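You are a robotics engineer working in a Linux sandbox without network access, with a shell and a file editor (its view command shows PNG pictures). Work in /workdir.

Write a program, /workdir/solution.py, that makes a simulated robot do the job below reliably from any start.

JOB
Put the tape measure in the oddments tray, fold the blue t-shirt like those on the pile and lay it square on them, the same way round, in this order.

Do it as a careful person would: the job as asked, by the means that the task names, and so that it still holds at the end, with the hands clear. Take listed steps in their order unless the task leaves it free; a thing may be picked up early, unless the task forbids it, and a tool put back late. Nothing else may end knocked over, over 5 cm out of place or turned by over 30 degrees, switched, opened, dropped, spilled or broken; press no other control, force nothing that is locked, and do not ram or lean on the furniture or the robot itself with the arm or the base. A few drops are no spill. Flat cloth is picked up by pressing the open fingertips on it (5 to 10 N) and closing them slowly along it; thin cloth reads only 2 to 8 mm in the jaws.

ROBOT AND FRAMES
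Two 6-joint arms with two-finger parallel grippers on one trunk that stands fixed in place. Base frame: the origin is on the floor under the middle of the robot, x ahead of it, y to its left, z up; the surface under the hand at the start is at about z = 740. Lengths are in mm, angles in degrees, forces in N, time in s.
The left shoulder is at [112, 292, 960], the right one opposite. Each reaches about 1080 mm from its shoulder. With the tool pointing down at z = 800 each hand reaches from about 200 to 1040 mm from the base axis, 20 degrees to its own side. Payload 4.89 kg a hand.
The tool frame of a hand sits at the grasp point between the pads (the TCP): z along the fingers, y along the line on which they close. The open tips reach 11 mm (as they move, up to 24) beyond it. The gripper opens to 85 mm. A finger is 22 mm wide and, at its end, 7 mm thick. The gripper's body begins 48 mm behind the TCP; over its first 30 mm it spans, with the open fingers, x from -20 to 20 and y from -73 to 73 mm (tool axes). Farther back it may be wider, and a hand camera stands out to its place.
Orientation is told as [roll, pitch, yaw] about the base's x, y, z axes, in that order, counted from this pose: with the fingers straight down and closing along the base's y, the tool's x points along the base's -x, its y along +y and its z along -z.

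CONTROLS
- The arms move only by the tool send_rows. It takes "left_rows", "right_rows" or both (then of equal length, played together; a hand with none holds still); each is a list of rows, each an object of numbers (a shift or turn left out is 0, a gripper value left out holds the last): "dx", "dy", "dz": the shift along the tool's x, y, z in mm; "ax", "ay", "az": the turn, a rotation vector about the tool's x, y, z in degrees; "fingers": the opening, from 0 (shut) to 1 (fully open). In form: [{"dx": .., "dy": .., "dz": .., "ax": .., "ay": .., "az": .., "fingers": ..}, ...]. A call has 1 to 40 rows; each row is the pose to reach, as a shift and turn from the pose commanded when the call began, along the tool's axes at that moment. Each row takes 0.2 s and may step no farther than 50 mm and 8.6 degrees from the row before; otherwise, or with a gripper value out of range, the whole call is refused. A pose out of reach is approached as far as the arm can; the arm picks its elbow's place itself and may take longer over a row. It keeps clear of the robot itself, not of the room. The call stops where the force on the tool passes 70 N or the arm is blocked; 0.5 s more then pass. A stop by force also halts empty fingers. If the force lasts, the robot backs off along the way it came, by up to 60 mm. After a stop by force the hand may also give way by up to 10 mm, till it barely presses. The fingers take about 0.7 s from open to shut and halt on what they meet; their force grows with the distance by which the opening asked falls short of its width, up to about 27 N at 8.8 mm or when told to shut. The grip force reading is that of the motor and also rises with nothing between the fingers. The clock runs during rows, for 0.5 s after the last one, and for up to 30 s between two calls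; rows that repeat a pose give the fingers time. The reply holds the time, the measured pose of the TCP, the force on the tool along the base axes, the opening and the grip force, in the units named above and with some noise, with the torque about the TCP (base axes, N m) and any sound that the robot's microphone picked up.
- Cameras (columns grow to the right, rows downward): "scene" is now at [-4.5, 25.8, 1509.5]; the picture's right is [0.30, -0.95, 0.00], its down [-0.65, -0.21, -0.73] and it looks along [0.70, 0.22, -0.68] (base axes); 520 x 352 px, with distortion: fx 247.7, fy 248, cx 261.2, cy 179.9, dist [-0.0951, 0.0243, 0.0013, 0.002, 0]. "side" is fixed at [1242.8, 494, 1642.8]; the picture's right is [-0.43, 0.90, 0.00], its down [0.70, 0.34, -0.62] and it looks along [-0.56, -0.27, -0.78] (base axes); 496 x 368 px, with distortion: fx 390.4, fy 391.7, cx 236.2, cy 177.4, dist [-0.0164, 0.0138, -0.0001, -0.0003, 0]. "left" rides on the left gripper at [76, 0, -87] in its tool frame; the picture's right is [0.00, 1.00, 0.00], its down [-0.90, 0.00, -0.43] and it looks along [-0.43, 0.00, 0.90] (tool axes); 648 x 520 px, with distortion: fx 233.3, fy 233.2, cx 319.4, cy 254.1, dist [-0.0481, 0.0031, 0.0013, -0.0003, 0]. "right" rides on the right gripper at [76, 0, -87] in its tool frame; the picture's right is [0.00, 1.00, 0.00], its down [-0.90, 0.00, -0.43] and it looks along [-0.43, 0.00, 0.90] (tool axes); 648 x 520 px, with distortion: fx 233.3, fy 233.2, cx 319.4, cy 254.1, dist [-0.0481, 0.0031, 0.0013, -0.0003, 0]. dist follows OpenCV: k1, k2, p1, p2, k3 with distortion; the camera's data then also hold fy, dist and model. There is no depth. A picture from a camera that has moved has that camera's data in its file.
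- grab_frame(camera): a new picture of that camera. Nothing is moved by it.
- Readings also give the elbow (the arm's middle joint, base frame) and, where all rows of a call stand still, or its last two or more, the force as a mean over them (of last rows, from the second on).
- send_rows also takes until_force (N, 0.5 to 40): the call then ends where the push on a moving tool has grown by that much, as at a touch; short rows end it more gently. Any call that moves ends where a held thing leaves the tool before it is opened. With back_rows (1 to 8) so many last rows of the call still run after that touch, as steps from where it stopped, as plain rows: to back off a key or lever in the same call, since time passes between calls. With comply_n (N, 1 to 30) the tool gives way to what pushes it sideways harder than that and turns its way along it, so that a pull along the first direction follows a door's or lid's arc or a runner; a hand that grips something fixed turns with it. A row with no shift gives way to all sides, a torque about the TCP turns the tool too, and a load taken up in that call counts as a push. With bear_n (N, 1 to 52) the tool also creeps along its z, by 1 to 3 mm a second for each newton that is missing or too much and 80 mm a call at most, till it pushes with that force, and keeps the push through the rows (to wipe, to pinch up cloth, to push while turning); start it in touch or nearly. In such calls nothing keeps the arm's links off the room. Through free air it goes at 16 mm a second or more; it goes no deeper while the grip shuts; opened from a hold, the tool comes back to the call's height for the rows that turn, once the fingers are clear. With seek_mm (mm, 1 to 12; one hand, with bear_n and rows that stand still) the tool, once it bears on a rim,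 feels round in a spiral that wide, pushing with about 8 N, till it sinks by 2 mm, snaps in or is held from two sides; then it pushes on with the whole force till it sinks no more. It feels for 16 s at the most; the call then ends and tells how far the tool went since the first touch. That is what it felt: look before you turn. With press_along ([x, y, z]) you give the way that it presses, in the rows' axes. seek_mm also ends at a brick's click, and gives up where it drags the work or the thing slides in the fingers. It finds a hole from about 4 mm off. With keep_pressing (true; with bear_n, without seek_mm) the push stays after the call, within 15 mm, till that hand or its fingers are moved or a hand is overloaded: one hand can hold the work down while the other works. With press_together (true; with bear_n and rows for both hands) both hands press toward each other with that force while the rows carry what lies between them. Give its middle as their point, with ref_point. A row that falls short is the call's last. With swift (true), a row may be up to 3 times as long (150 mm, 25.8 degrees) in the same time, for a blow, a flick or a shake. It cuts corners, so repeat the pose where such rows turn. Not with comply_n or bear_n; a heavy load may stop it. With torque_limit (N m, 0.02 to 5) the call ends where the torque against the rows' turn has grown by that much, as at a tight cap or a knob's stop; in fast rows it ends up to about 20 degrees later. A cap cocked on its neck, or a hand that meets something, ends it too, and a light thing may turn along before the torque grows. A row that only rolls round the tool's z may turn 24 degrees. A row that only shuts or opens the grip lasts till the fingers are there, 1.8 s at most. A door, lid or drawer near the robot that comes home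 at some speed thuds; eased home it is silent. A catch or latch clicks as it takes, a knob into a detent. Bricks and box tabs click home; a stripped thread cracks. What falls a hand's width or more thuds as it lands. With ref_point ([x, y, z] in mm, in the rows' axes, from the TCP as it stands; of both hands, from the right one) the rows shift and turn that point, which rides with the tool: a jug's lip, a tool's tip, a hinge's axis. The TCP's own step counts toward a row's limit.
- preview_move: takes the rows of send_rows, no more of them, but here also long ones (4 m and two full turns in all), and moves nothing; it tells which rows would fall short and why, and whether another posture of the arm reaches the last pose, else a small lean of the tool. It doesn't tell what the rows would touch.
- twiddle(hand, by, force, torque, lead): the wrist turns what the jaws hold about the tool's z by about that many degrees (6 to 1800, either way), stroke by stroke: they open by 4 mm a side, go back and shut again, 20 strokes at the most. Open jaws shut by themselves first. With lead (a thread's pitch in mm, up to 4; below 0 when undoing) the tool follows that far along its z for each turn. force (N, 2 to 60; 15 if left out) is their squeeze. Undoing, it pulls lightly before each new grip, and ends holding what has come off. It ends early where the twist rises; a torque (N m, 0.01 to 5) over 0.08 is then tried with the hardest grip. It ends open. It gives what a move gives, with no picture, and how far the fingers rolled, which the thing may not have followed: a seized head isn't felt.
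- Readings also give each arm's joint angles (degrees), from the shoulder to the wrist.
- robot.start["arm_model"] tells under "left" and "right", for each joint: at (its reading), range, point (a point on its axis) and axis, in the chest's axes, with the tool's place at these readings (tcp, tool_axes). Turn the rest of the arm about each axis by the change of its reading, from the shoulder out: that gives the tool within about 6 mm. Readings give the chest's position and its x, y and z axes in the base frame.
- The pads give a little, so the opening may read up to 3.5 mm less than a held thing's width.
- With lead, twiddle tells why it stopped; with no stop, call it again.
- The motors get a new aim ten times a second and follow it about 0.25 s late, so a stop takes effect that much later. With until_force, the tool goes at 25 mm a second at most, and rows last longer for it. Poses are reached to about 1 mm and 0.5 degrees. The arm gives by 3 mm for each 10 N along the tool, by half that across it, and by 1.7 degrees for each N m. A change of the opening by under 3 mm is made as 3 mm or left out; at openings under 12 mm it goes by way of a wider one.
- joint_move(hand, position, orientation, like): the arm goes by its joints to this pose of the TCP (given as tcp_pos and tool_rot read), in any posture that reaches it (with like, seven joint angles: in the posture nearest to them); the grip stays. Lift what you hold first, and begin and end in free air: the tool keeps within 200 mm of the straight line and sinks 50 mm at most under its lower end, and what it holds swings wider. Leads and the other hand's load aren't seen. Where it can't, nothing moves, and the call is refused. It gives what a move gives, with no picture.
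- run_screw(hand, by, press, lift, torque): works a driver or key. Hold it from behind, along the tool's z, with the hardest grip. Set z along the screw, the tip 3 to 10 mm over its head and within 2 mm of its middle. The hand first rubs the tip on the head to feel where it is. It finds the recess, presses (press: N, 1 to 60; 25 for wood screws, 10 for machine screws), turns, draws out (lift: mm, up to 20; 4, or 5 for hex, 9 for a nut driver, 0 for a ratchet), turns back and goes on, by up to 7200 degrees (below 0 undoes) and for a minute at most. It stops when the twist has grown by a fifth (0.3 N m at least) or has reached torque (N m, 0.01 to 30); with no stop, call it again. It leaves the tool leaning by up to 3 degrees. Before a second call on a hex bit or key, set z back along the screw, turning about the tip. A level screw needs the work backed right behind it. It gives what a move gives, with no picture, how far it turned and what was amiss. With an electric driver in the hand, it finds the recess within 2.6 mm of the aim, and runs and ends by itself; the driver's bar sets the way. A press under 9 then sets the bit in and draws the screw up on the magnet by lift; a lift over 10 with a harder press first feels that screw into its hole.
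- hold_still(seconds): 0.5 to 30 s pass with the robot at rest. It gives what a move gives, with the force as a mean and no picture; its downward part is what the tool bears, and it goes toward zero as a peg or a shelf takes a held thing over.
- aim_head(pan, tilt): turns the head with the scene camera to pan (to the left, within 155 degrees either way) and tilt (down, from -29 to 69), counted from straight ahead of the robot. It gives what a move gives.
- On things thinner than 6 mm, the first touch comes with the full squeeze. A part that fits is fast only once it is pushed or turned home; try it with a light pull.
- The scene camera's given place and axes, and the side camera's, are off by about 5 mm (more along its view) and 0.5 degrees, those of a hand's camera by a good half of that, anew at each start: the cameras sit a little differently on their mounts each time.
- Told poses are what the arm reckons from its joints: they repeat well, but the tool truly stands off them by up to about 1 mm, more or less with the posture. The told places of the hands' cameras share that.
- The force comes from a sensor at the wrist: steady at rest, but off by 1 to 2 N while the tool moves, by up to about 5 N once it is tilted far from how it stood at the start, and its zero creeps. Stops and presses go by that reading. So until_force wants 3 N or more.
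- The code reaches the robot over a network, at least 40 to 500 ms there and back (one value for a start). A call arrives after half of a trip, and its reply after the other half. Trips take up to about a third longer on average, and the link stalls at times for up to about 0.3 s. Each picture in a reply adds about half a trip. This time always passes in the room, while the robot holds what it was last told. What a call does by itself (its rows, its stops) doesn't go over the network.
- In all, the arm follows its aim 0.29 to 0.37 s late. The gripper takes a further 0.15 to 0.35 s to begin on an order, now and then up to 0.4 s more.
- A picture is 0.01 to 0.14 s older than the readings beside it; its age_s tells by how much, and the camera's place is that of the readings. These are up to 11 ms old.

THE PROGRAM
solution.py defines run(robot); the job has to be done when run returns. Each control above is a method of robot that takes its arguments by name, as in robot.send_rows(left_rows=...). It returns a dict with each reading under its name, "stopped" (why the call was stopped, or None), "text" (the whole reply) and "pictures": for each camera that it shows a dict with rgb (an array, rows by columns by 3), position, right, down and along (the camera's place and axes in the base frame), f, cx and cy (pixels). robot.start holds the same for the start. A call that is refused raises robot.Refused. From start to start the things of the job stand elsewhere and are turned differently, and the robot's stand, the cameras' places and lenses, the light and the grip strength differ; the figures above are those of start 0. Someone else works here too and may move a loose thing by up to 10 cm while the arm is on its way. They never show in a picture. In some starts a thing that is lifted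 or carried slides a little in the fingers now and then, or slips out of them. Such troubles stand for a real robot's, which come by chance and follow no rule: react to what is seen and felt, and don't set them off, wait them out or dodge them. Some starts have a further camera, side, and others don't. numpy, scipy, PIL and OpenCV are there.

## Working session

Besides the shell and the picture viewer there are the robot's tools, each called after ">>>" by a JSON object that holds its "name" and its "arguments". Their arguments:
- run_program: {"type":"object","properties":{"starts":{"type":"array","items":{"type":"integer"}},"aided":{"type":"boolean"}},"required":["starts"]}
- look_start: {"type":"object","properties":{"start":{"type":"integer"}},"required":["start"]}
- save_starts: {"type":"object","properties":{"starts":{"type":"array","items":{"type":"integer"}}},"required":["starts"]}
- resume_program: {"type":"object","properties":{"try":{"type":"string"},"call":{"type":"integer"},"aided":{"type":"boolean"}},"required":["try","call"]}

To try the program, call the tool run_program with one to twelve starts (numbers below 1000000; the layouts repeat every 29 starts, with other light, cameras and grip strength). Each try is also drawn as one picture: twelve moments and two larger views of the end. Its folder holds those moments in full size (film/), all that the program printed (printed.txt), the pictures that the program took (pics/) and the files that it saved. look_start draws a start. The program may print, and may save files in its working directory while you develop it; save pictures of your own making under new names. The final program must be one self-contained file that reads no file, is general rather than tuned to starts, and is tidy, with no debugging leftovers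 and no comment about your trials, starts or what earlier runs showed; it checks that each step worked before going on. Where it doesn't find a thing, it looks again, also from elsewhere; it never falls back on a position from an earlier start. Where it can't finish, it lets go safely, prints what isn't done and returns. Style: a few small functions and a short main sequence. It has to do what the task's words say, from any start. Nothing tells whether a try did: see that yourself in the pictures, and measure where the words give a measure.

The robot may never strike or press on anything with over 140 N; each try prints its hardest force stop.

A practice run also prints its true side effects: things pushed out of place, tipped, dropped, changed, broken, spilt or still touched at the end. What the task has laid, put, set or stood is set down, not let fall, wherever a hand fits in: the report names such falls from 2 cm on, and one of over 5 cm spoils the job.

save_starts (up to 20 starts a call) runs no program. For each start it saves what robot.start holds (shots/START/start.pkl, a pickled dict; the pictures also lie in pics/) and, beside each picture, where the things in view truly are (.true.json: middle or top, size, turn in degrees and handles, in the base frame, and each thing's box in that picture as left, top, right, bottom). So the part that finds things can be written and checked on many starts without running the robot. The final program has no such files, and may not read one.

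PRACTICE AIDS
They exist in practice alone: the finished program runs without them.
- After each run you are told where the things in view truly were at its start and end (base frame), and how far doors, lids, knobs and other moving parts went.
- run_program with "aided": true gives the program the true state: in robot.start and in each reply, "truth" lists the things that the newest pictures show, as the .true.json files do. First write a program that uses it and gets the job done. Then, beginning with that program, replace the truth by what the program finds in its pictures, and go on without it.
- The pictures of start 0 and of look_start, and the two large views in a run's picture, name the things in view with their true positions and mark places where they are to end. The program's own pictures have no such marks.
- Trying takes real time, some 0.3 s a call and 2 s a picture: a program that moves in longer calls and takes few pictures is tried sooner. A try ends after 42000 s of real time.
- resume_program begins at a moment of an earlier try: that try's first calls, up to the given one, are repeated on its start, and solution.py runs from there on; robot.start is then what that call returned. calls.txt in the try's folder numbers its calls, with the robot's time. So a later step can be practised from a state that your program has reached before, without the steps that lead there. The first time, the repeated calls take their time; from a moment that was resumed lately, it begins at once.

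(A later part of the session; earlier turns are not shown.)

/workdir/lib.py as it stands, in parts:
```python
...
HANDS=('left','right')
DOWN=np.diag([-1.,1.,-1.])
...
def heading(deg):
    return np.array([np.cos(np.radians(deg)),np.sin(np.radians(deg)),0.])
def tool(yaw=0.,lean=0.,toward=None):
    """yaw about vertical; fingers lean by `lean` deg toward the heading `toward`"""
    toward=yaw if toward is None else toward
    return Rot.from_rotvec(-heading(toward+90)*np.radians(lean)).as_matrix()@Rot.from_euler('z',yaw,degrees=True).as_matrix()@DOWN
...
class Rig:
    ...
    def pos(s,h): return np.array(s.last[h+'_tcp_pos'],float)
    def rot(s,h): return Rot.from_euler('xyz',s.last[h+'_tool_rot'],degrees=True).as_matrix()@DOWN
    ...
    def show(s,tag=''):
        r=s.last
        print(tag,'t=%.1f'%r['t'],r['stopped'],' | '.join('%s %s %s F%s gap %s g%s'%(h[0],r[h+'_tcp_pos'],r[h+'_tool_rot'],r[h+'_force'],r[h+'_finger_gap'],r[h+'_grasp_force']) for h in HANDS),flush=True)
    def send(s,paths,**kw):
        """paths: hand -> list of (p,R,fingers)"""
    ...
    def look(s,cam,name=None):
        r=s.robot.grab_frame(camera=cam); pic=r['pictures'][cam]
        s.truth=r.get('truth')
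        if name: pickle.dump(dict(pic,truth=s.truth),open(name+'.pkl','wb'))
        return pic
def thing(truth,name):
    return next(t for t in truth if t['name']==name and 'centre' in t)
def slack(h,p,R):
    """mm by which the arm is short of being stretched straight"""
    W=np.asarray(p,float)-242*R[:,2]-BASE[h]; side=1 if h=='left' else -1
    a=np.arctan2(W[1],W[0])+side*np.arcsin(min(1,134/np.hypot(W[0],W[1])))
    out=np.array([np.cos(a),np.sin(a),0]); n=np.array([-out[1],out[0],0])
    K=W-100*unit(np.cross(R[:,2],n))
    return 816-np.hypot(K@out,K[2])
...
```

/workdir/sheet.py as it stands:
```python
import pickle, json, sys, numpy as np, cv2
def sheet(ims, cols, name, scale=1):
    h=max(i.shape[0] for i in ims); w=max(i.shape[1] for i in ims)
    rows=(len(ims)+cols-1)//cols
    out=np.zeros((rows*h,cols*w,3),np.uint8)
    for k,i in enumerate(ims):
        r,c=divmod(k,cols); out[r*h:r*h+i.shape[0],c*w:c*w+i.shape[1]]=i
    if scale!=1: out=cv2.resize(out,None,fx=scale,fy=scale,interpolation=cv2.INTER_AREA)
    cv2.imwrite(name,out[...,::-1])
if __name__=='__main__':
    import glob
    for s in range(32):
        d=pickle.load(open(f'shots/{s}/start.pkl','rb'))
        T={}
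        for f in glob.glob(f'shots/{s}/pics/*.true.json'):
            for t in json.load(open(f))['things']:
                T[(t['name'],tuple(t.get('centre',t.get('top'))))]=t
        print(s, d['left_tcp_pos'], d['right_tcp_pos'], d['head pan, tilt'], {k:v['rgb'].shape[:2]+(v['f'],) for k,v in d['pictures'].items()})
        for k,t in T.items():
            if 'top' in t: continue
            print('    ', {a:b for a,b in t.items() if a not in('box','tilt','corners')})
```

View /workdir/v/b.png

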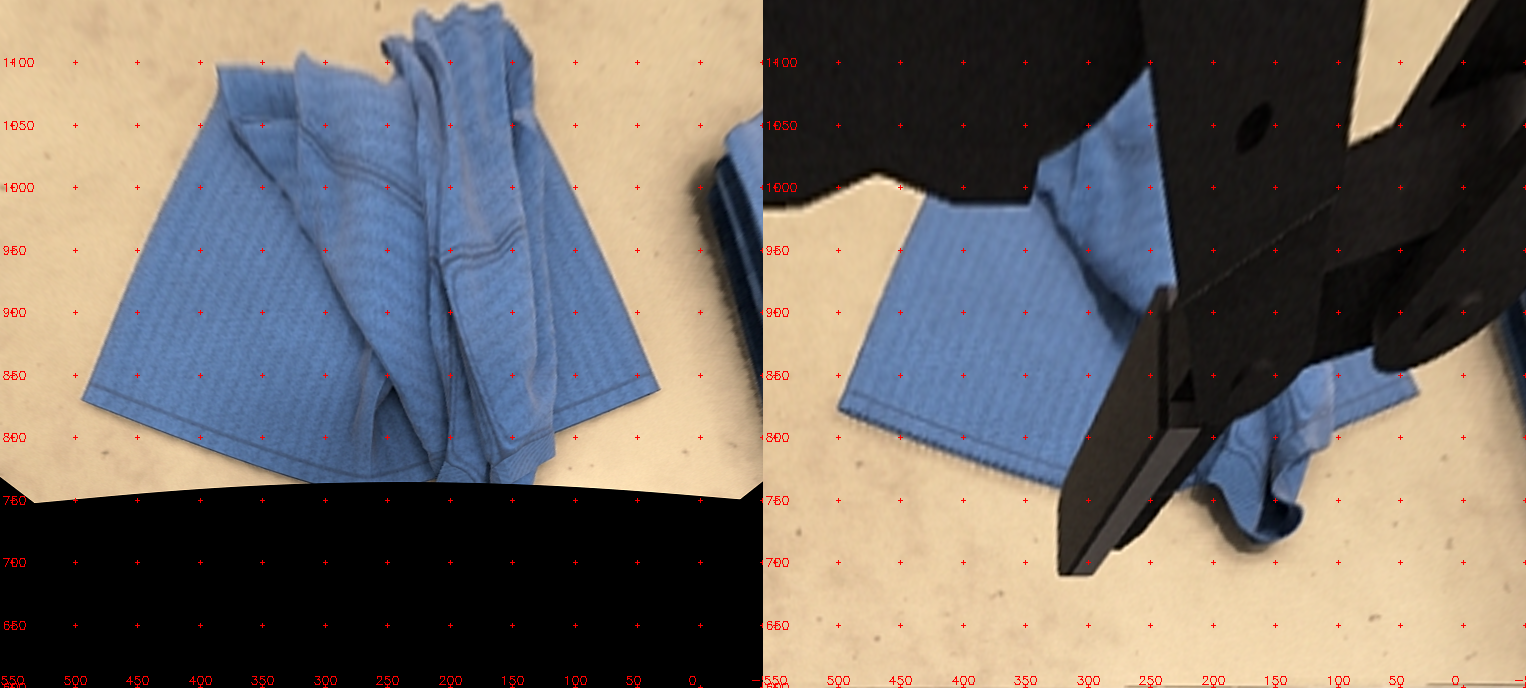

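```bash
cd /workdir; cat >> lib.py <<'E'
TIP=24.
def turn_of(R): return Rot.from_matrix(R)
def tipof(g,h): return g.pos(h)+TIP*g.rot(h)[:,2]
def attitude(h,tip,yaw,toward=None,least=0,most=80,spare=15):
    ls=np.arange(least,most+1,1.); Rs=[tool(yaw,l,toward) for l in ls]
    s=np.array([slack(h,tip-TIP*R[:,2],R) for R in Rs])
    return Rs[np.argmax(s>=spare)] if (s>=spare).any() else Rs[np.argmax(s)]
def glide(g,speed=40.,turn=8.,hold=0,ease=True,opts={},**ways):
    """ways: hand -> list of (tip,R); both hands pass their k-th points together"""
    tips={h:np.array([tipof(g,h)]+[w[0] for w in way],float) for h,way in ways.items()}
    rots={h:Rot.from_matrix(np.array([g.rot(h)]+[w[1] for w in way])) for h,way in ways.items()}
    cost=np.max([np.maximum(np.linalg.norm(np.diff(tips[h],axis=0),axis=1)/speed,np.degrees((rots[h][:-1].inv()*rots[h][1:]).magnitude())/turn) for h in ways],axis=0)+1e-6
    knots=np.r_[0,np.cumsum(cost)]
    n=int(np.ceil(knots[-1]+(2 if ease else 0))); w=np.ones(n)
    if ease and n>=4: w[[0,-1]]=1/3; w[[1,-2]]=2/3
    s=np.minimum(np.cumsum(w)/w.sum()*knots[-1],knots[-1])
    paths={}
    for h in ways:
        P=np.stack([np.interp(s,knots,tips[h][:,i]) for i in range(3)],1); Rs=Slerp(knots,rots[h])(s).as_matrix()
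        paths[h]=[(p-TIP*R[:,2],R,None) for p,R in zip(P,Rs)]
        worst=min(slack(h,p,R) for p,R,_ in paths[h])
        if worst<0: print('  short of reach',h,round(worst))
        paths[h]+=[paths[h][-1]]*hold
    return g.send(paths,**opts)
def jaws(g,opening,hands,**kw):
    g.last=g.robot.send_rows(**{h+'_rows':[dict(fingers=float(f)) for f in np.atleast_1d(opening)] for h in hands},**kw)
    return g.last
def shirt(g,tag,cam='side'):
    g.look(cam,tag)
    for t in g.truth or []:
        if t['name']=='blue works t-shirt': print('   ',tag,{k:t[k] for k in ('own_corners','neck','top_z','lies_open','corners')},flush=True); return t
E
cat > body.py <<'E'
def run(robot):
    g=Rig(robot); T=robot.start['truth']; V=np.array
    var=0 if abs(robot.start['left_tcp_pos'][0]-568.1)<2 else 1
    sh=thing(T,'blue works t-shirt'); tape=thing(T,'tape measure')
    edge=600 if var==0 else 595
    pile_left=tape['centre'][1]+143
    A,B=V(sh['own_corners'][0]),V(sh['own_corners'][1])
    yaw=np.degrees(np.arctan2(*(A-B)[1::-1]))-90
    yl,yr=yaw-19,yaw+23
    pl=A-107*heading(yl+90)+14*heading(yl); pr=B+32*heading(yr+90)+14*heading(yr)
    pl[2]=pr[2]=745
    Rl=attitude('left',pl+[0,0,40],yl); Rr=attitude('right',pr+[0,0,40],yr)
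    jaws(g,.47,HANDS)
    glide(g,left=[(pl+[0,0,120],Rl),(pl+[0,0,25],Rl)],right=[(pr+[0,0,120],Rr),(pr+[0,0,25],Rr)]); g.show('above')
    up=lambda R: V([0,0,11*np.hypot(*R[:2,2])])
    glide(g,speed=12,ease=False,left=[(pl+up(Rl),Rl)],right=[(pr+up(Rr),Rr)]); g.show('down')
    jaws(g,[.47,.35,.23,.1,0,0] if var==0 else [.47,.25,0,0],HANDS,bear_n=7); g.show('pinch')
    span=500-107-32-25
    sy=max(190,pile_left+130); sx=60+np.sqrt(1000**2-(sy+420)**2)
    def pose(x,z,d=span,ly=sy):
        l=V([x,ly,z]); r=V([x,ly-d,z]); return (l,attitude('left',l,0,least=min(60,(z-760)/8))),(r,attitude('right',r,0,least=min(60,(z-760)/8)))
    W=[((pl+[0,0,60],Rl),(pr+[0,0,60],Rr)),pose(sx,1150,ly=(sy+pl[1])/2),pose(sx+50,1420)]
    glide(g,left=[w[0] for w in W],right=[w[1] for w in W]); g.show('hang')
    shirt(g,'a')
    W=[pose(sx+20,1360),pose(sx-290,1080),pose(sx-370,1010)]
    glide(g,speed=35,left=[w[0] for w in W],right=[w[1] for w in W]); g.show('laid')
    shirt(g,'b')
    if var==0:
        r=V([edge-10,sy-span+60,820]); glide(g,right=[(r,tool(0))])
    jaws(g,.47,['right'])
    r=V([sx-120,sy-90,1000]); glide(g,right=[(tipof(g,'right')+[0,-20,60],g.rot('right')),(r,tool(0,25,20))]); g.show('view')
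    g.look('right','c_right'); t=shirt(g,'c')
    S=V(t['neck'])+[-27,143,0]; S[2]=745
    Rr=attitude('right',S+[0,0,20],0)
    glide(g,right=[(S+[0,0,25],Rr)]); glide(g,speed=12,ease=False,right=[(S+up(Rr),Rr)]); g.show('down')
    g.look('right','d_right')
    jaws(g,[.47,.35,.23,.1,0,0] if var==0 else [.47,.25,0,0],['right'],bear_n=7); g.show('pinch')
    g.look('right','e_right')
    tray=thing(T,'oddments tray')['centre']; hy=tray[1]-50-35; xn=edge+30
    def line(x,z,d):
        l=V([x,hy,z]); r=V([x,hy-d,z]); least=max(0,min(45,(z-950)/8))
        return (l,attitude('left',l,-90,0,least=least)),(r,attitude('right',r,-90,0,least=least))
    l0=tipof(g,'left')
    W=[((l0+[0,40,40],g.rot('left')),(S+[0,0,80],Rr)),((V([650,hy-100,1200]),tool(-45,35,0)),(V([850,60,1150]),tool(-45,35,0))),line(xn+270,1330,570)]
    glide(g,left=[w[0] for w in W],right=[w[1] for w in W]); g.show('line')
    r=tipof(g,'right'); glide(g,speed=5,ease=False,opts=dict(until_force=3),right=[(r-[0,70,0],g.rot('right'))]); g.show('taut')
    d=tipof(g,'left')[1]-tipof(g,'right')[1]; print('span',d)
    shirt(g,'f'); g.look('scene','f_scene')
    W=[line(xn+100,740+393,d),line(xn,740+286,d)]
    glide(g,speed=35,left=[w[0] for w in W],right=[w[1] for w in W]); g.show('half')
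    shirt(g,'g'); g.look('scene','g_scene')
    W=[line(xn+80,740+235,d),line(xn+180,740+105,d),line(xn+280,740+15,d)]
    if tipof(g,'right')[1]<pile_left+15: W[-1][1][0][2]+=38
    glide(g,speed=35,left=[w[0] for w in W],right=[w[1] for w in W]); g.show('strip')
    shirt(g,'h'); g.look('scene','h_scene')
    jaws(g,.3,HANDS)
    glide(g,left=[(tipof(g,'left')+[0,0,60],g.rot('left')),(V([800,400,1050]),tool(-45,15,0))],right=[(tipof(g,'right')+[0,0,60],g.rot('right')),(V([780,20,1050]),tool(-45,15,0))]); g.show('off')
    shirt(g,'i'); g.look('left','i_left'); g.look('right','i_right')
E
cat lib.py body.py > solution.py
cat > fake.py <<'E'
"""kinematic stand-in for the robot, to catch slips in the code before a slow try"""
import pickle, json, glob, sys, os, numpy as np
from scipy.spatial.transform import Rotation as Rot
from lib import DOWN, slack
class Refused(Exception): pass
class Fake:
    Refused=Refused
    def __init__(s,n):
        s.start=pickle.load(open(f'/workdir/shots/{n}/start.pkl','rb'))
        s.start['truth']=[t for f in glob.glob(f'/workdir/shots/{n}/pics/*.true.json') for t in json.load(open(f))['things']]
        s.r=dict(s.start); s.t=0
    def send_rows(s,**k):
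        r=dict(s.r); n=0
        for h in ('left','right'):
            rows=k.get(h+'_rows')
            if not rows: continue
            assert 1<=len(rows)<=40; assert n in (0,len(rows)); n=len(rows)
            p0=np.array(r[h+'_tcp_pos']); R0=Rot.from_euler('xyz',r[h+'_tool_rot'],degrees=True).as_matrix()@DOWN; p,R=p0,R0
            for w in rows:
                q=p0+R0@[w.get(a,0) for a in('dx','dy','dz')]; Q=R0@Rot.from_rotvec([w.get(a,0) for a in('ax','ay','az')],degrees=True).as_matrix()
                m=3 if k.get('swift') else 1
                assert np.linalg.norm(q-p)<=50*m,('step',np.linalg.norm(q-p)); assert np.degrees(Rot.from_matrix(R.T@Q).magnitude())<=8.6*m
                p,R=q,Q
                if 'fingers' in w: assert 0<=w['fingers']<=1; r[h+'_finger_gap']=max(4.4,85*w['fingers'])
            r[h+'_tcp_pos']=list(map(float,p.round(1))); r[h+'_tool_rot']=list(map(float,Rot.from_matrix(R@DOWN).as_euler('xyz',degrees=True).round(1)))
        s.t+=n*.2+.7; r['t']=s.t; s.r=r; return r
    def grab_frame(s,camera): s.t+=.2; return dict(s.r)
    def aim_head(s,**k): s.t+=1; return dict(s.r)
    def hold_still(s,seconds): s.t+=seconds; return dict(s.r)
if __name__=='__main__':
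    import solution; os.makedirs('/tmp/fk',exist_ok=True); os.chdir('/tmp/fk')
    for n in sys.argv[1:]: solution.run(Fake(int(n)))
E
python3 fake.py 1 5 | grep -v own_c | sed 's/ F\[[^]]*\]//g' | cut -c1-200
```

```text
above t=6.2 None l [763.4, 445.1, 794.0] [0.0, 0.0, -15.2] gap 39.949999999999996 g0.1 | r [806.0, 116.3, 794.0] [0.0, -3.0, 26.8] gap 39.949999999999996 g0.1
down t=7.5 None l [763.4, 445.1, 769.0] [0.0, 0.0, -15.2] gap 39.949999999999996 g0.1 | r [806.0, 116.3, 769.5] [0.0, -3.0, 26.8] gap 39.949999999999996 g0.1
pinch t=9.4 None l [763.4, 445.1, 769.0] [0.0, 0.0, -15.2] gap 4.4 g0.1 | r [806.0, 116.3, 769.5] [-0.0, -3.0, 26.8] gap 4.4 g0.1
hang t=14.3 None l [881.6, 190.0, 1432.0] [-0.0, -60.0, 0.0] gap 4.4 g0.1 | r [881.6, -146.0, 1432.0] [-0.0, -60.0, -0.0] gap 4.4 g0.1
laid t=19.0 None l [470.0, 190.0, 1030.5] [-0.0, -31.2, 0.0] gap 4.4 g0.1 | r [470.0, -146.0, 1030.5] [-0.0, -31.2, 0.0] gap 4.4 g0.1
view t=25.3 None l [470.0, 190.0, 1030.5] [-0.0, -31.2, 0.0] gap 4.4 g0.1 | r [722.9, 96.5, 1021.8] [9.1, -23.4, -1.9] gap 39.949999999999996 g0.1
down t=29.7 None l [470.0, 190.0, 1030.5] [-0.0, -31.2, 0.0] gap 4.4 g0.1 | r [638.6, 346.0, 771.4] [-0.0, -23.0, 0.0] gap 39.949999999999996 g0.1
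pinch t=31.8 None l [470.0, 190.0, 1030.5] [-0.0, -31.2, 0.0] gap 4.4 g0.1 | r [638.6, 346.0, 771.4] [0.0, -23.0, 0.0] gap 4.4 g0.1
line t=37.5 None l [883.0, 555.0, 1347.0] [45.0, -0.0, -90.0] gap 4.4 g0.1 | r [880.1, -15.0, 1343.4] [56.0, 0.0, -90.0] gap 4.4 g0.1
taut t=41.2 None l [883.0, 555.0, 1347.0] [45.0, -0.0, -90.0] gap 4.4 g0.1 | r [880.1, -85.0, 1343.4] [56.0, 0.0, -90.0] gap 4.4 g0.1
span 640.0
half t=45.1 None l [626.0, 555.0, 1049.7] [9.5, 0.0, -90.0] gap 4.4 g0.1 | r [626.0, -85.0, 1049.7] [9.5, 0.0, -90.0] gap 4.4 g0.1
strip t=49.0 None l [910.0, 555.0, 779.0] [0.0, 0.0, -90.0] gap 4.4 g0.1 | r [909.2, -85.0, 817.0] [2.0, 0.0, -90.0] gap 4.4 g0.1
off t=53.4 None l [793.8, 400.0, 1073.2] [10.7, -10.5, -46.0] gap 25.5 g0.1 | r [773.8, 20.0, 1073.2] [10.7, -10.5, -46.0] gap 25.5 g0.1
above t=4.2 None l [726.2, 472.6, 794.0] [0.0, 0.0, -16.9] gap 39.949999999999996 g0.0 | r [760.1, 142.9, 794.0] [0.0, 0.0, 25.1] gap 39.949999999999996 g0.1
down t=5.5 None l [726.2, 472.6, 769.0] [0.0, 0.0, -16.9] gap 39.949999999999996 g0.0 | r [760.1, 142.9, 769.0] [0.0, 0.0, 25.1] gap 39.949999999999996 g0.1
pinch t=7.0 None l [726.2, 472.6, 769.0] [0.0, 0.0, -16.9] gap 4.4 g0.0 | r [760.1, 142.9, 769.0] [0.0, 0.0, 25.1] gap 4.4 g0.1
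hang t=12.1 None l [881.6, 190.0, 1432.0] [-0.0, -60.0, 0.0] gap 4.4 g0.0 | r [881.6, -146.0, 1432.0] [-0.0, -60.0, 0.0] gap 4.4 g0.1
laid t=16.8 None l [470.0, 190.0, 1030.5] [-0.0, -31.2, 0.0] gap 4.4 g0.0 | r [470.0, -146.0, 1030.5] [-0.0, -31.2, 0.0] gap 4.4 g0.1
view t=21.2 None l [470.0, 190.0, 1030.5] [-0.0, -31.2, 0.0] gap 4.4 g0.0 | r [722.9, 96.5, 1021.8] [9.1, -23.4, -1.9] gap 39.949999999999996 g0.1
down t=25.8 None l [470.0, 190.0, 1030.5] [-0.0, -31.2, 0.0] gap 4.4 g0.0 | r [593.9, 377.0, 771.4] [-0.0, -25.0, 0.0] gap 39.949999999999996 g0.1
pinch t=27.5 None l [470.0, 190.0, 1030.5] [-0.0, -31.2, 0.0] gap 4.4 g0.0 | r [593.9, 377.0, 771.4] [0.0, -25.0, 0.0] gap 4.4 g0.1
line t=33.4 None l [878.0, 605.0, 1347.0] [45.0, -0.0, -90.0] gap 4.4 g0.0 | r [873.6, 35.0, 1340.9] [63.0, -0.0, -90.0] gap 4.4 g0.1
taut t=37.1 None l [878.0, 605.0, 1347.0] [45.0, -0.0, -90.0] gap 4.4 g0.0 | r [873.6, -35.0, 1340.9] [63.0, -0.0, -90.0] gap 4.4 g0.1
span 640.0
half t=41.0 None l [621.0, 605.0, 1049.7] [9.5, 0.0, -90.0] gap 4.4 g0.0 | r [621.0, -35.0, 1049.7] [9.5, 0.0, -90.0] gap 4.4 g0.1
strip t=44.9 None l [905.0, 605.0, 779.0] [0.0, 0.0, -90.0] gap 4.4 g0.0 | r [902.9, -35.0, 816.9] [5.0, 0.0, -90.0] gap 4.4 g0.1
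off t=49.3 None l [793.8, 400.0, 1073.2] [10.7, -10.5, -46.0] gap 25.5 g0.0 | r [773.8, 20.0, 1073.2] [10.7, -10.5, -46.0] gap 25.5 g0.1
```

>>> {"name": "run_program", "arguments": {"starts": [1,5], "aided": true}}

```text
start 1: the program ran to its end; ended at 58 s after 33 calls; force stops 0; side effects: none; picture: runs/004_start1/film.png
truly, at the start (base frame, mm): tape measure middle [812.0, -167.0, 790.0], turned -136.0 degrees; oddments tray top [700.0, 640.0, 744.0], turned -90.0 degrees; blue works t-shirt middle [902.0, 288.0, 759.0], its own corners (two of the hem, then the upper outer ends) [[778.0, 552.0, 742.0], [809.0, 82.0, 742.0], [1015.0, 291.0, 775.0], [1019.0, 280.0, 769.0]], the middle of its top edge [675.0, 203.0, 757.0], 34% lying open; oddments tray middle [700.0, 640.0, 752.0], turned -90.0 degrees
truly, at the end (base frame, mm): tape measure middle [812.0, -167.0, 790.0], turned -136.0 degrees; oddments tray top [700.0, 640.0, 744.0], turned -90.0 degrees; blue works t-shirt middle [836.0, 520.0, 767.0], its own corners (two of the hem, then the upper outer ends) [[846.0, 597.0, 790.0], [825.0, 603.0, 789.0], [762.0, 488.0, 744.0], [997.0, 516.0, 742.0]], the middle of its top edge [932.0, 390.0, 742.0], 17% lying open; folded works t-shirt middle [852.0, -169.0, 769.0], turned -85.0 degrees; folded works t-shirt middle [857.0, -172.0, 749.0], turned -88.0 degrees; oddments tray middle [700.0, 640.0, 752.0], turned -90.0 degrees
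0, 217.0, 926.0], [777.0, -150.0, 800.0]]}
  short of reach right -4
  short of reach right -7
down t=32.8 None l [470.3, 188.6, 1030.6] [0.1, -31.2, 0.0] F[0.6, -1.0, -0.4] gap 3.2 g32.4 | r [869.1, 222.2, 782.7] [0.7, -52.9, -0.6] F[-1.5, 0.5, 0.7] gap 40.0 g0.0
pinch t=35.0 None l [470.3, 188.6, 1030.6] [0.1, -31.2, 0.0] F[0.6, -0.9, -0.4] gap 3.2 g32.3 | r [870.1, 221.1, 781.0] [0.7, -52.9, -0.6] F[-1.2, -0.3, 1.0] gap 19.2 g0.0
  short of reach right 0
line t=40.2 None l [882.4, 556.9, 1346.3] [45.1, -0.4, -89.7] F[0.3, -0.6, -1.0] gap 3.2 g32.3 | r [881.7, -12.5, 1344.2] [55.9, -0.3, -90.0] F[-0.9, 0.4, 0.0] gap 19.2 g0.0
taut t=43.9 None l [881.5, 557.0, 1346.3] [45.1, -0.4, -89.6] F[0.2, -0.9, -0.8] gap 3.2 g32.8 | r [881.8, -82.1, 1344.0] [55.9, -0.4, -90.1] F[-0.9, 0.5, 0.9] gap 19.2 g0.1
span 639.2290371924913
    f {'own_corners': [[904.0, 603.0, 1259.0], [907.0, 590.0, 958.0], [727.0, 478.0, 756.0], [974.0, 497.0, 782.0]], 'neck': [908.0, 395.0, 742.0], 'top_z': 1340.0, 'lies_open': 0.14, 'corners': [[983.0, 474.0, 783.0], [904.0, 603.0, 1259.0], [700.0, 530.0, 755.0], [848.0, 341.0, 742.0]]}
half t=48.0 None l [625.7, 557.6, 1050.5] [9.5, 0.2, -90.3] F[0.5, -0.5, 0.0] gap 3.2 g32.5 | r [626.3, -84.1, 1049.6] [9.6, 0.2, -90.0] F[-0.3, 0.0, 0.5] gap 19.2 g0.0
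    g {'own_corners': [[636.0, 600.0, 948.0], [773.0, 601.0, 789.0], [724.0, 479.0, 746.0], [954.0, 510.0, 751.0]], 'neck': [909.0, 396.0, 742.0], 'top_z': 1041.0, 'lies_open': 0.18, 'corners': [[953.0, 527.0, 754.0], [636.0, 600.0, 948.0], [620.0, 517.0, 968.0], [849.0, 342.0, 745.0]]}
strip t=52.0 None l [911.1, 554.4, 782.4] [0.2, 0.0, -89.9] F[-2.3, -0.3, 8.3] gap 3.2 g32.7 | r [909.0, -83.8, 817.7] [1.9, 0.1, -90.0] F[-0.8, -0.1, -0.1] gap 19.2 g0.2
    h {'own_corners': [[856.0, 595.0, 785.0], [830.0, 602.0, 787.0], [763.0, 488.0, 744.0], [997.0, 518.0, 743.0]], 'neck': [932.0, 391.0, 742.0], 'top_z': 817.0, 'lies_open': 0.16, 'corners': [[1001.0, 545.0, 743.0], [823.0, 622.0, 748.0], [704.0, 485.0, 779.0], [868.0, 342.0, 746.0]]}
off t=57.8 None l [792.2, 400.7, 1067.5] [10.6, -10.4, -46.0] F[0.3, -0.4, 0.5] gap 26.0 g0.1 | r [773.8, 20.2, 1073.4] [10.7, -10.8, -45.7] F[-0.9, 0.3, 0.2] gap 25.2 g0.1
    i {'own_corners': [[846.0, 597.0, 790.0], [825.0, 603.0, 789.0], [762.0, 488.0, 744.0], [997.0, 516.0, 742.0]], 'neck': [932.0, 390.0, 742.0], 'top_z': 822.0, 'lies_open': 0.17, 'corners': [[1001.0, 544.0, 747.0], [825.0, 622.0, 747.0], [697.0, 484.0, 767.0], [868.0, 341.0, 745.0]]}

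start 5: the program ran to its end; ended at 63 s after 32 calls; force stops 0; side effects: none; picture: runs/004_start5/film.png
truly, at the start (base frame, mm): tape measure middle [778.0, -149.0, 790.0], turned -141.0 degrees; oddments tray top [700.0, 690.0, 744.0], turned -90.0 degrees; blue works t-shirt middle [860.0, 311.0, 759.0], its own corners (two of the hem, then the upper outer ends) [[744.0, 579.0, 742.0], [761.0, 108.0, 742.0], [973.0, 310.0, 775.0], [976.0, 299.0, 769.0]], the middle of its top edge [631.0, 234.0, 757.0], 34% lying open; oddments tray middle [700.0, 690.0, 752.0], turned -90.0 degrees; folded works t-shirt middle [818.0, -153.0, 769.0], turned -90.0 degrees; folded works t-shirt middle [824.0, -162.0, 749.0], turned -92.0 degrees
truly, at the end (base frame, mm): tape measure middle [778.0, -148.0, 790.0], turned -141.0 degrees; oddments tray top [700.0, 690.0, 744.0], turned -90.0 degrees; blue works t-shirt middle [850.0, 564.0, 764.0], its own corners (two of the hem, then the upper outer ends) [[820.0, 649.0, 773.0], [821.0, 628.0, 768.0], [769.0, 477.0, 758.0], [1000.0, 581.0, 741.0]], the middle of its top edge [817.0, 421.0, 742.0], 22% lying open; folded works t-shirt middle [818.0, -153.0, 769.0], turned -90.0 degrees; folded works t-shirt middle [824.0, -162.0, 749.0], turned -92.0 degrees; oddments tray middle [700.0, 690.0, 752.0], turned -90.0 degrees
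s_open': 0.49, 'corners': [[941.0, -172.0, 796.0], [857.0, 257.0, 745.0], [462.0, 190.0, 1013.0], [599.0, -140.0, 740.0]]}
down t=34.4 None l [471.4, 190.2, 1030.1] [-0.3, -31.4, 0.0] F[-0.9, -0.8, 0.3] gap 2.8 g4.9 | r [896.9, 134.5, 770.8] [0.1, -33.3, -0.2] F[0.8, 0.5, -0.4] gap 39.6 g0.1
pinch t=37.5 None l [471.1, 190.2, 1030.2] [-0.3, -31.4, 0.0] F[-0.4, -0.4, 0.4] gap 2.8 g5.2 | r [904.0, 133.9, 767.1] [0.3, -33.4, -0.4] F[0.6, -0.7, 7.7] gap 0.0 g31.5
line t=43.0 None l [877.7, 604.7, 1347.6] [44.9, 0.2, -89.7] F[-1.4, -0.4, -1.0] gap 2.8 g5.5 | r [875.2, 37.7, 1334.4] [62.8, -0.3, -89.7] F[2.3, -0.5, -1.3] gap 0.0 g30.9
taut t=46.8 None l [878.1, 604.7, 1347.4] [44.9, 0.1, -89.7] F[-1.4, -0.5, -1.0] gap 2.8 g4.9 | r [875.0, -32.4, 1335.3] [62.9, -0.3, -89.6] F[2.3, 0.5, -1.5] gap 0.0 g31.3
span 637.1264609096174
    f {'own_corners': [[903.0, 636.0, 1245.0], [894.0, 671.0, 966.0], [746.0, 473.0, 756.0], [972.0, 589.0, 769.0]], 'neck': [800.0, 420.0, 742.0], 'top_z': 1340.0, 'lies_open': 0.2, 'corners': [[1036.0, 584.0, 771.0], [828.0, 693.0, 767.0], [702.0, 480.0, 750.0], [785.0, 395.0, 743.0]]}
half t=51.0 None l [621.2, 605.7, 1049.6] [9.7, 0.0, -90.4] F[-0.2, -0.2, 0.1] gap 2.8 g5.1 | r [620.8, -31.0, 1050.4] [9.5, 0.3, -90.0] F[0.5, 0.2, 0.9] gap 0.0 g30.9
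    g {'own_corners': [[648.0, 634.0, 943.0], [788.0, 630.0, 784.0], [748.0, 475.0, 757.0], [972.0, 591.0, 741.0]], 'neck': [801.0, 420.0, 742.0], 'top_z': 1040.0, 'lies_open': 0.23, 'corners': [[1035.0, 558.0, 749.0], [868.0, 716.0, 753.0], [623.0, 627.0, 1013.0], [785.0, 396.0, 743.0]]}
strip t=55.5 None l [904.5, 606.2, 780.5] [-0.2, -0.1, -89.9] F[-1.8, 0.6, 5.2] gap 3.2 g6.2 | r [901.9, -34.4, 816.1] [5.0, -0.4, -90.0] F[-0.2, 1.1, 0.5] gap 0.0 g31.1
    h {'own_corners': [[834.0, 648.0, 772.0], [832.0, 629.0, 765.0], [772.0, 481.0, 758.0], [1000.0, 581.0, 741.0]], 'neck': [816.0, 423.0, 742.0], 'top_z': 826.0, 'lies_open': 0.22, 'corners': [[1065.0, 554.0, 749.0], [889.0, 720.0, 752.0], [706.0, 578.0, 787.0], [799.0, 400.0, 743.0]]}
off t=62.0 None l [791.4, 400.4, 1068.2] [10.9, -10.5, -46.1] F[-0.4, 0.0, 0.2] gap 26.0 g0.0 | r [775.0, 19.5, 1073.3] [10.8, -10.3, -46.3] F[0.3, 0.0, 0.4] gap 26.0 g0.1
    i {'own_corners': [[820.0, 649.0, 773.0], [821.0, 628.0, 768.0], [769.0, 477.0, 758.0], [1000.0, 581.0, 741.0]], 'neck': [817.0, 421.0, 742.0], 'top_z': 823.0, 'lies_open': 0.22, 'corners': [[1065.0, 553.0, 749.0], [893.0, 717.0, 754.0], [694.0, 569.0, 772.0], [801.0, 397.0, 743.0]]}
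```

```bash
cd /workdir; for r in runs/004_start1 runs/004_start5; do ls -l --time-style=+%T -tr $r/*.pkl $r/solution.py | awk '{printf "%s %s; ", $6,$7}' | sed 's#runs/004_start.##g'; echo; head -12 $r/printed.txt | sed 's/\.0\b//g' | cut -c1-260; done; python3 -c "
from sheet import *
from lib import *
ims=[]
for s in (1,5):
  L=lambda n: pickle.load(open(f'runs/004_start{s}/{n}.pkl','rb'))
  ims+=[cv2.resize(L(n)['rgb'],(560,430)) for n in ['a','b','c','c_right','d_right','e_right']]
sheet(ims,3,'v/a.png')
"
```

```text
08:45:35 /solution.py; 08:51:16 /a.pkl; 08:53:29 /b.pkl; 08:56:44 /c_right.pkl; 08:56:51 /c.pkl; 08:58:27 /d_right.pkl; 08:59:24 /e_right.pkl; 09:03:01 /f.pkl; 09:03:07 /f_scene.pkl; 09:04:45 /g.pkl; 09:04:52 /g_scene.pkl; 09:07:00 /h.pkl; 09:07:14 /h_scene.pkl; 09:10:29 /i.pkl; 09:10:31 /i_left.pkl; 09:10:33 /i_right.pkl; 
above t=6.9 None l [763.8, 445.1, 794.3] [-0.1, 0.2, -15.1] F[-0.4, 0.1, 0.3] gap 40 g0 | r [805.5, 116.6, 794.3] [-0.1, -2.9, 26.6] F[-1.2, -0.5, 0.3] gap 40 g0.1
down t=8.2 None l [763.5, 445.3, 769.1] [0.2, -0.3, -15.6] F[0, -0.1, 0.3] gap 40 g0 | r [806.1, 116.7, 769.9] [-0.1, -2.9, 27.1] F[-1, 0.2, 0.4] gap 40 g0.2
pinch t=11.9 None l [763.9, 444.9, 767.2] [0.2, -0.5, -15.6] F[-1, -0.8, 6.4] gap 3.2 g33 | r [806.7, 117.1, 767.1] [0.2, -3.3, 27.1] F[0.5, -0.6, 8] gap 4.3 g23.7
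hang t=17 None l [885.2, 190.2, 1427.5] [0.2, -59.7, -0.1] F[0.4, -1.1, -0.2] gap 3.2 g32.6 | r [882.3, -144.9, 1428] [-0.7, -59.8, 0.6] F[-1.5, 0.2, -0.4] gap 4.3 g23.2
    a {'own_corners': [[887, 202, 1339], [905, -156, 1398], [963, -129, 882], [1002, 159, 893]], 'neck': [906, 87, 791], 'top_z': 1441, 'lies_open': 0.09, 'corners': [[939, -176, 886], [984, 217, 1034], [879, 233, 846], [885, -146, 1412]]}
laid t=21.7 None l [470.2, 188.4, 1030.4] [0.1, -31.2, 0] F[0.8, -0.8, -0.3] gap 3.2 g31.9 | r [469.4, -143.2, 1030.3] [0.1, -31.2, -0.1] F[-0.6, 0.6, 0.1] gap 4.1 g23
    b {'own_corners': [[472, 163, 928], [475, -155, 994], [913, -143, 797], [846, 248, 741]], 'neck': [917, 82, 742], 'top_z': 1032, 'lies_open': 0.55, 'corners': [[888, -193, 786], [843, 289, 747], [471, 222, 917], [475, -155, 994]]}
view t=28.7 None l [470.3, 188.8, 1030.6] [0.1, -31.2, 0] F[0.6, -0.8, -0.5] gap 3.2 g32.8 | r [722.8, 96.6, 1022.3] [9.2, -23.2, -1.7] F[-0.1, -0.2, 0.4] gap 40 g0.1
    c {'own_corners': [[476, 166, 926], [566, -5, 730], [893, -134, 804], [846, 248, 741]], 'neck': [917, 82, 742], 'top_z': 1032, 'lies_open': 0.45, 'corners': [[899, -132, 784], [843, 289, 747], [463, 217, 926], [777, -150, 800]]}
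  short of reach right -4
  short of reach right -7
down t=32.8 None l [470.3, 188.6, 1030.6] [0.1, -31.2, 0] F[0.6, -1, -0.4] gap 3.2 g32.4 | r [869.1, 222.2, 782.7] [0.7, -52.9, -0.6] F[-1.5, 0.5, 0.7] gap 40 g0
08:45:35 /solution.py; 08:53:19 /a.pkl; 08:55:28 /b.pkl; 08:57:40 /c_right.pkl; 08:57:47 /c.pkl; 08:59:42 /d_right.pkl; 09:01:14 /e_right.pkl; 09:04:42 /f.pkl; 09:04:49 /f_scene.pkl; 09:06:30 /g.pkl; 09:06:36 /g_scene.pkl; 09:09:05 /h.pkl; 09:09:19 /h_scene.pkl; 09:12:08 /i.pkl; 09:12:09 /i_left.pkl; 09:12:11 /i_right.pkl; 
above t=5.5 None l [726.1, 472.4, 794.1] [-0.1, 0.1, -17] F[-0.6, 0.1, -0.1] gap 40.4 g0 | r [760, 142.5, 793.7] [-0.3, 0.2, 24.9] F[0, 0.8, 0.7] gap 40.4 g0
down t=6.9 None l [726.1, 473.5, 769.1] [-0.1, 0.1, -17] F[0, 0, -0.1] gap 40.4 g0 | r [760.4, 142.7, 769.5] [0.3, 0, 25.4] F[-0.8, 0.7, 0.2] gap 40.4 g0
pinch t=14.2 None l [726.9, 473.1, 766.4] [0.1, -0.2, -17] F[-1.3, -2.4, 8] gap 3.2 g6.5 | r [760.7, 143.7, 766.8] [0.6, -0.3, 25.3] F[-0.2, 0.7, 6.5] gap 3.6 g42.3
hang t=19.6 None l [882.2, 189.7, 1428] [0.3, -59.8, 0] F[-1.1, -1.2, -0.5] gap 2.8 g4.7 | r [879.9, -142.5, 1429.9] [-0.5, -60.1, 0.3] F[2.3, 0.9, -1.4] gap 3.6 g41.1
    a {'own_corners': [[926, 146, 1340], [902, -155, 1402], [992, -150, 887], [938, 214, 864]], 'neck': [916, -4, 770], 'top_z': 1437, 'lies_open': 0.13, 'corners': [[986, -178, 897], [997, 225, 860], [894, 209, 993], [882, -144, 1414]]}
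laid t=24.5 None l [471.1, 190.2, 1030.3] [-0.3, -31.4, 0] F[-0.7, -1.1, 0.4] gap 2.8 g5.6 | r [469.2, -147.2, 1031.3] [-0.3, -31, 0.4] F[1.5, 1.5, -0.6] gap 3.6 g41.4
    b {'own_corners': [[477, 146, 930], [475, -159, 996], [920, -134, 810], [812, 214, 741]], 'neck': [937, -9, 772], 'top_z': 1028, 'lies_open': 0.55, 'corners': [[952, -169, 794], [857, 257, 745], [462, 190, 1013], [475, -159, 996]]}
view t=29.7 None l [471.4, 190.3, 1030.1] [-0.3, -31.4, 0] F[-0.4, -0.3, 0.4] gap 2.8 g5.8 | r [723.9, 95.9, 1020.2] [9, -23, -2] F[0.8, -0.1, 0.1] gap 39.6 g0
    c {'own_corners': [[484, 170, 919], [510, 82, 653], [903, -140, 807], [813, 214, 741]], 'neck': [937, -9, 772], 'top_z': 1023, 'lies_open': 0.49, 'corners': [[941, -172, 796], [857, 257, 745], [462, 190, 1013], [599, -140, 740]]}
down t=34.4 None l [471.4, 190.2, 1030.1] [-0.3, -31.4, 0] F[-0.9, -0.8, 0.3] gap 2.8 g4.9 | r [896.9, 134.5, 770.8] [0.1, -33.3, -0.2] F[0.8, 0.5, -0.4] gap 39.6 g0.1
pinch t=37.5 None l [471.1, 190.2, 1030.2] [-0.3, -31.4, 0] F[-0.4, -0.4, 0.4] gap 2.8 g5.2 | r [904, 133.9, 767.1] [0.3, -33.4, -0.4] F[0.6, -0.7, 7.7] gap 0 g31.5
line t=43 None l [877.7, 604.7, 1347.6] [44.9, 0.2, -89.7] F[-1.4, -0.4, -1] gap 2.8 g5.5 | r [875.2, 37.7, 1334.4] [62.8, -0.3, -89.7] F[2.3, -0.5, -1.3] gap 0 g30.9
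```

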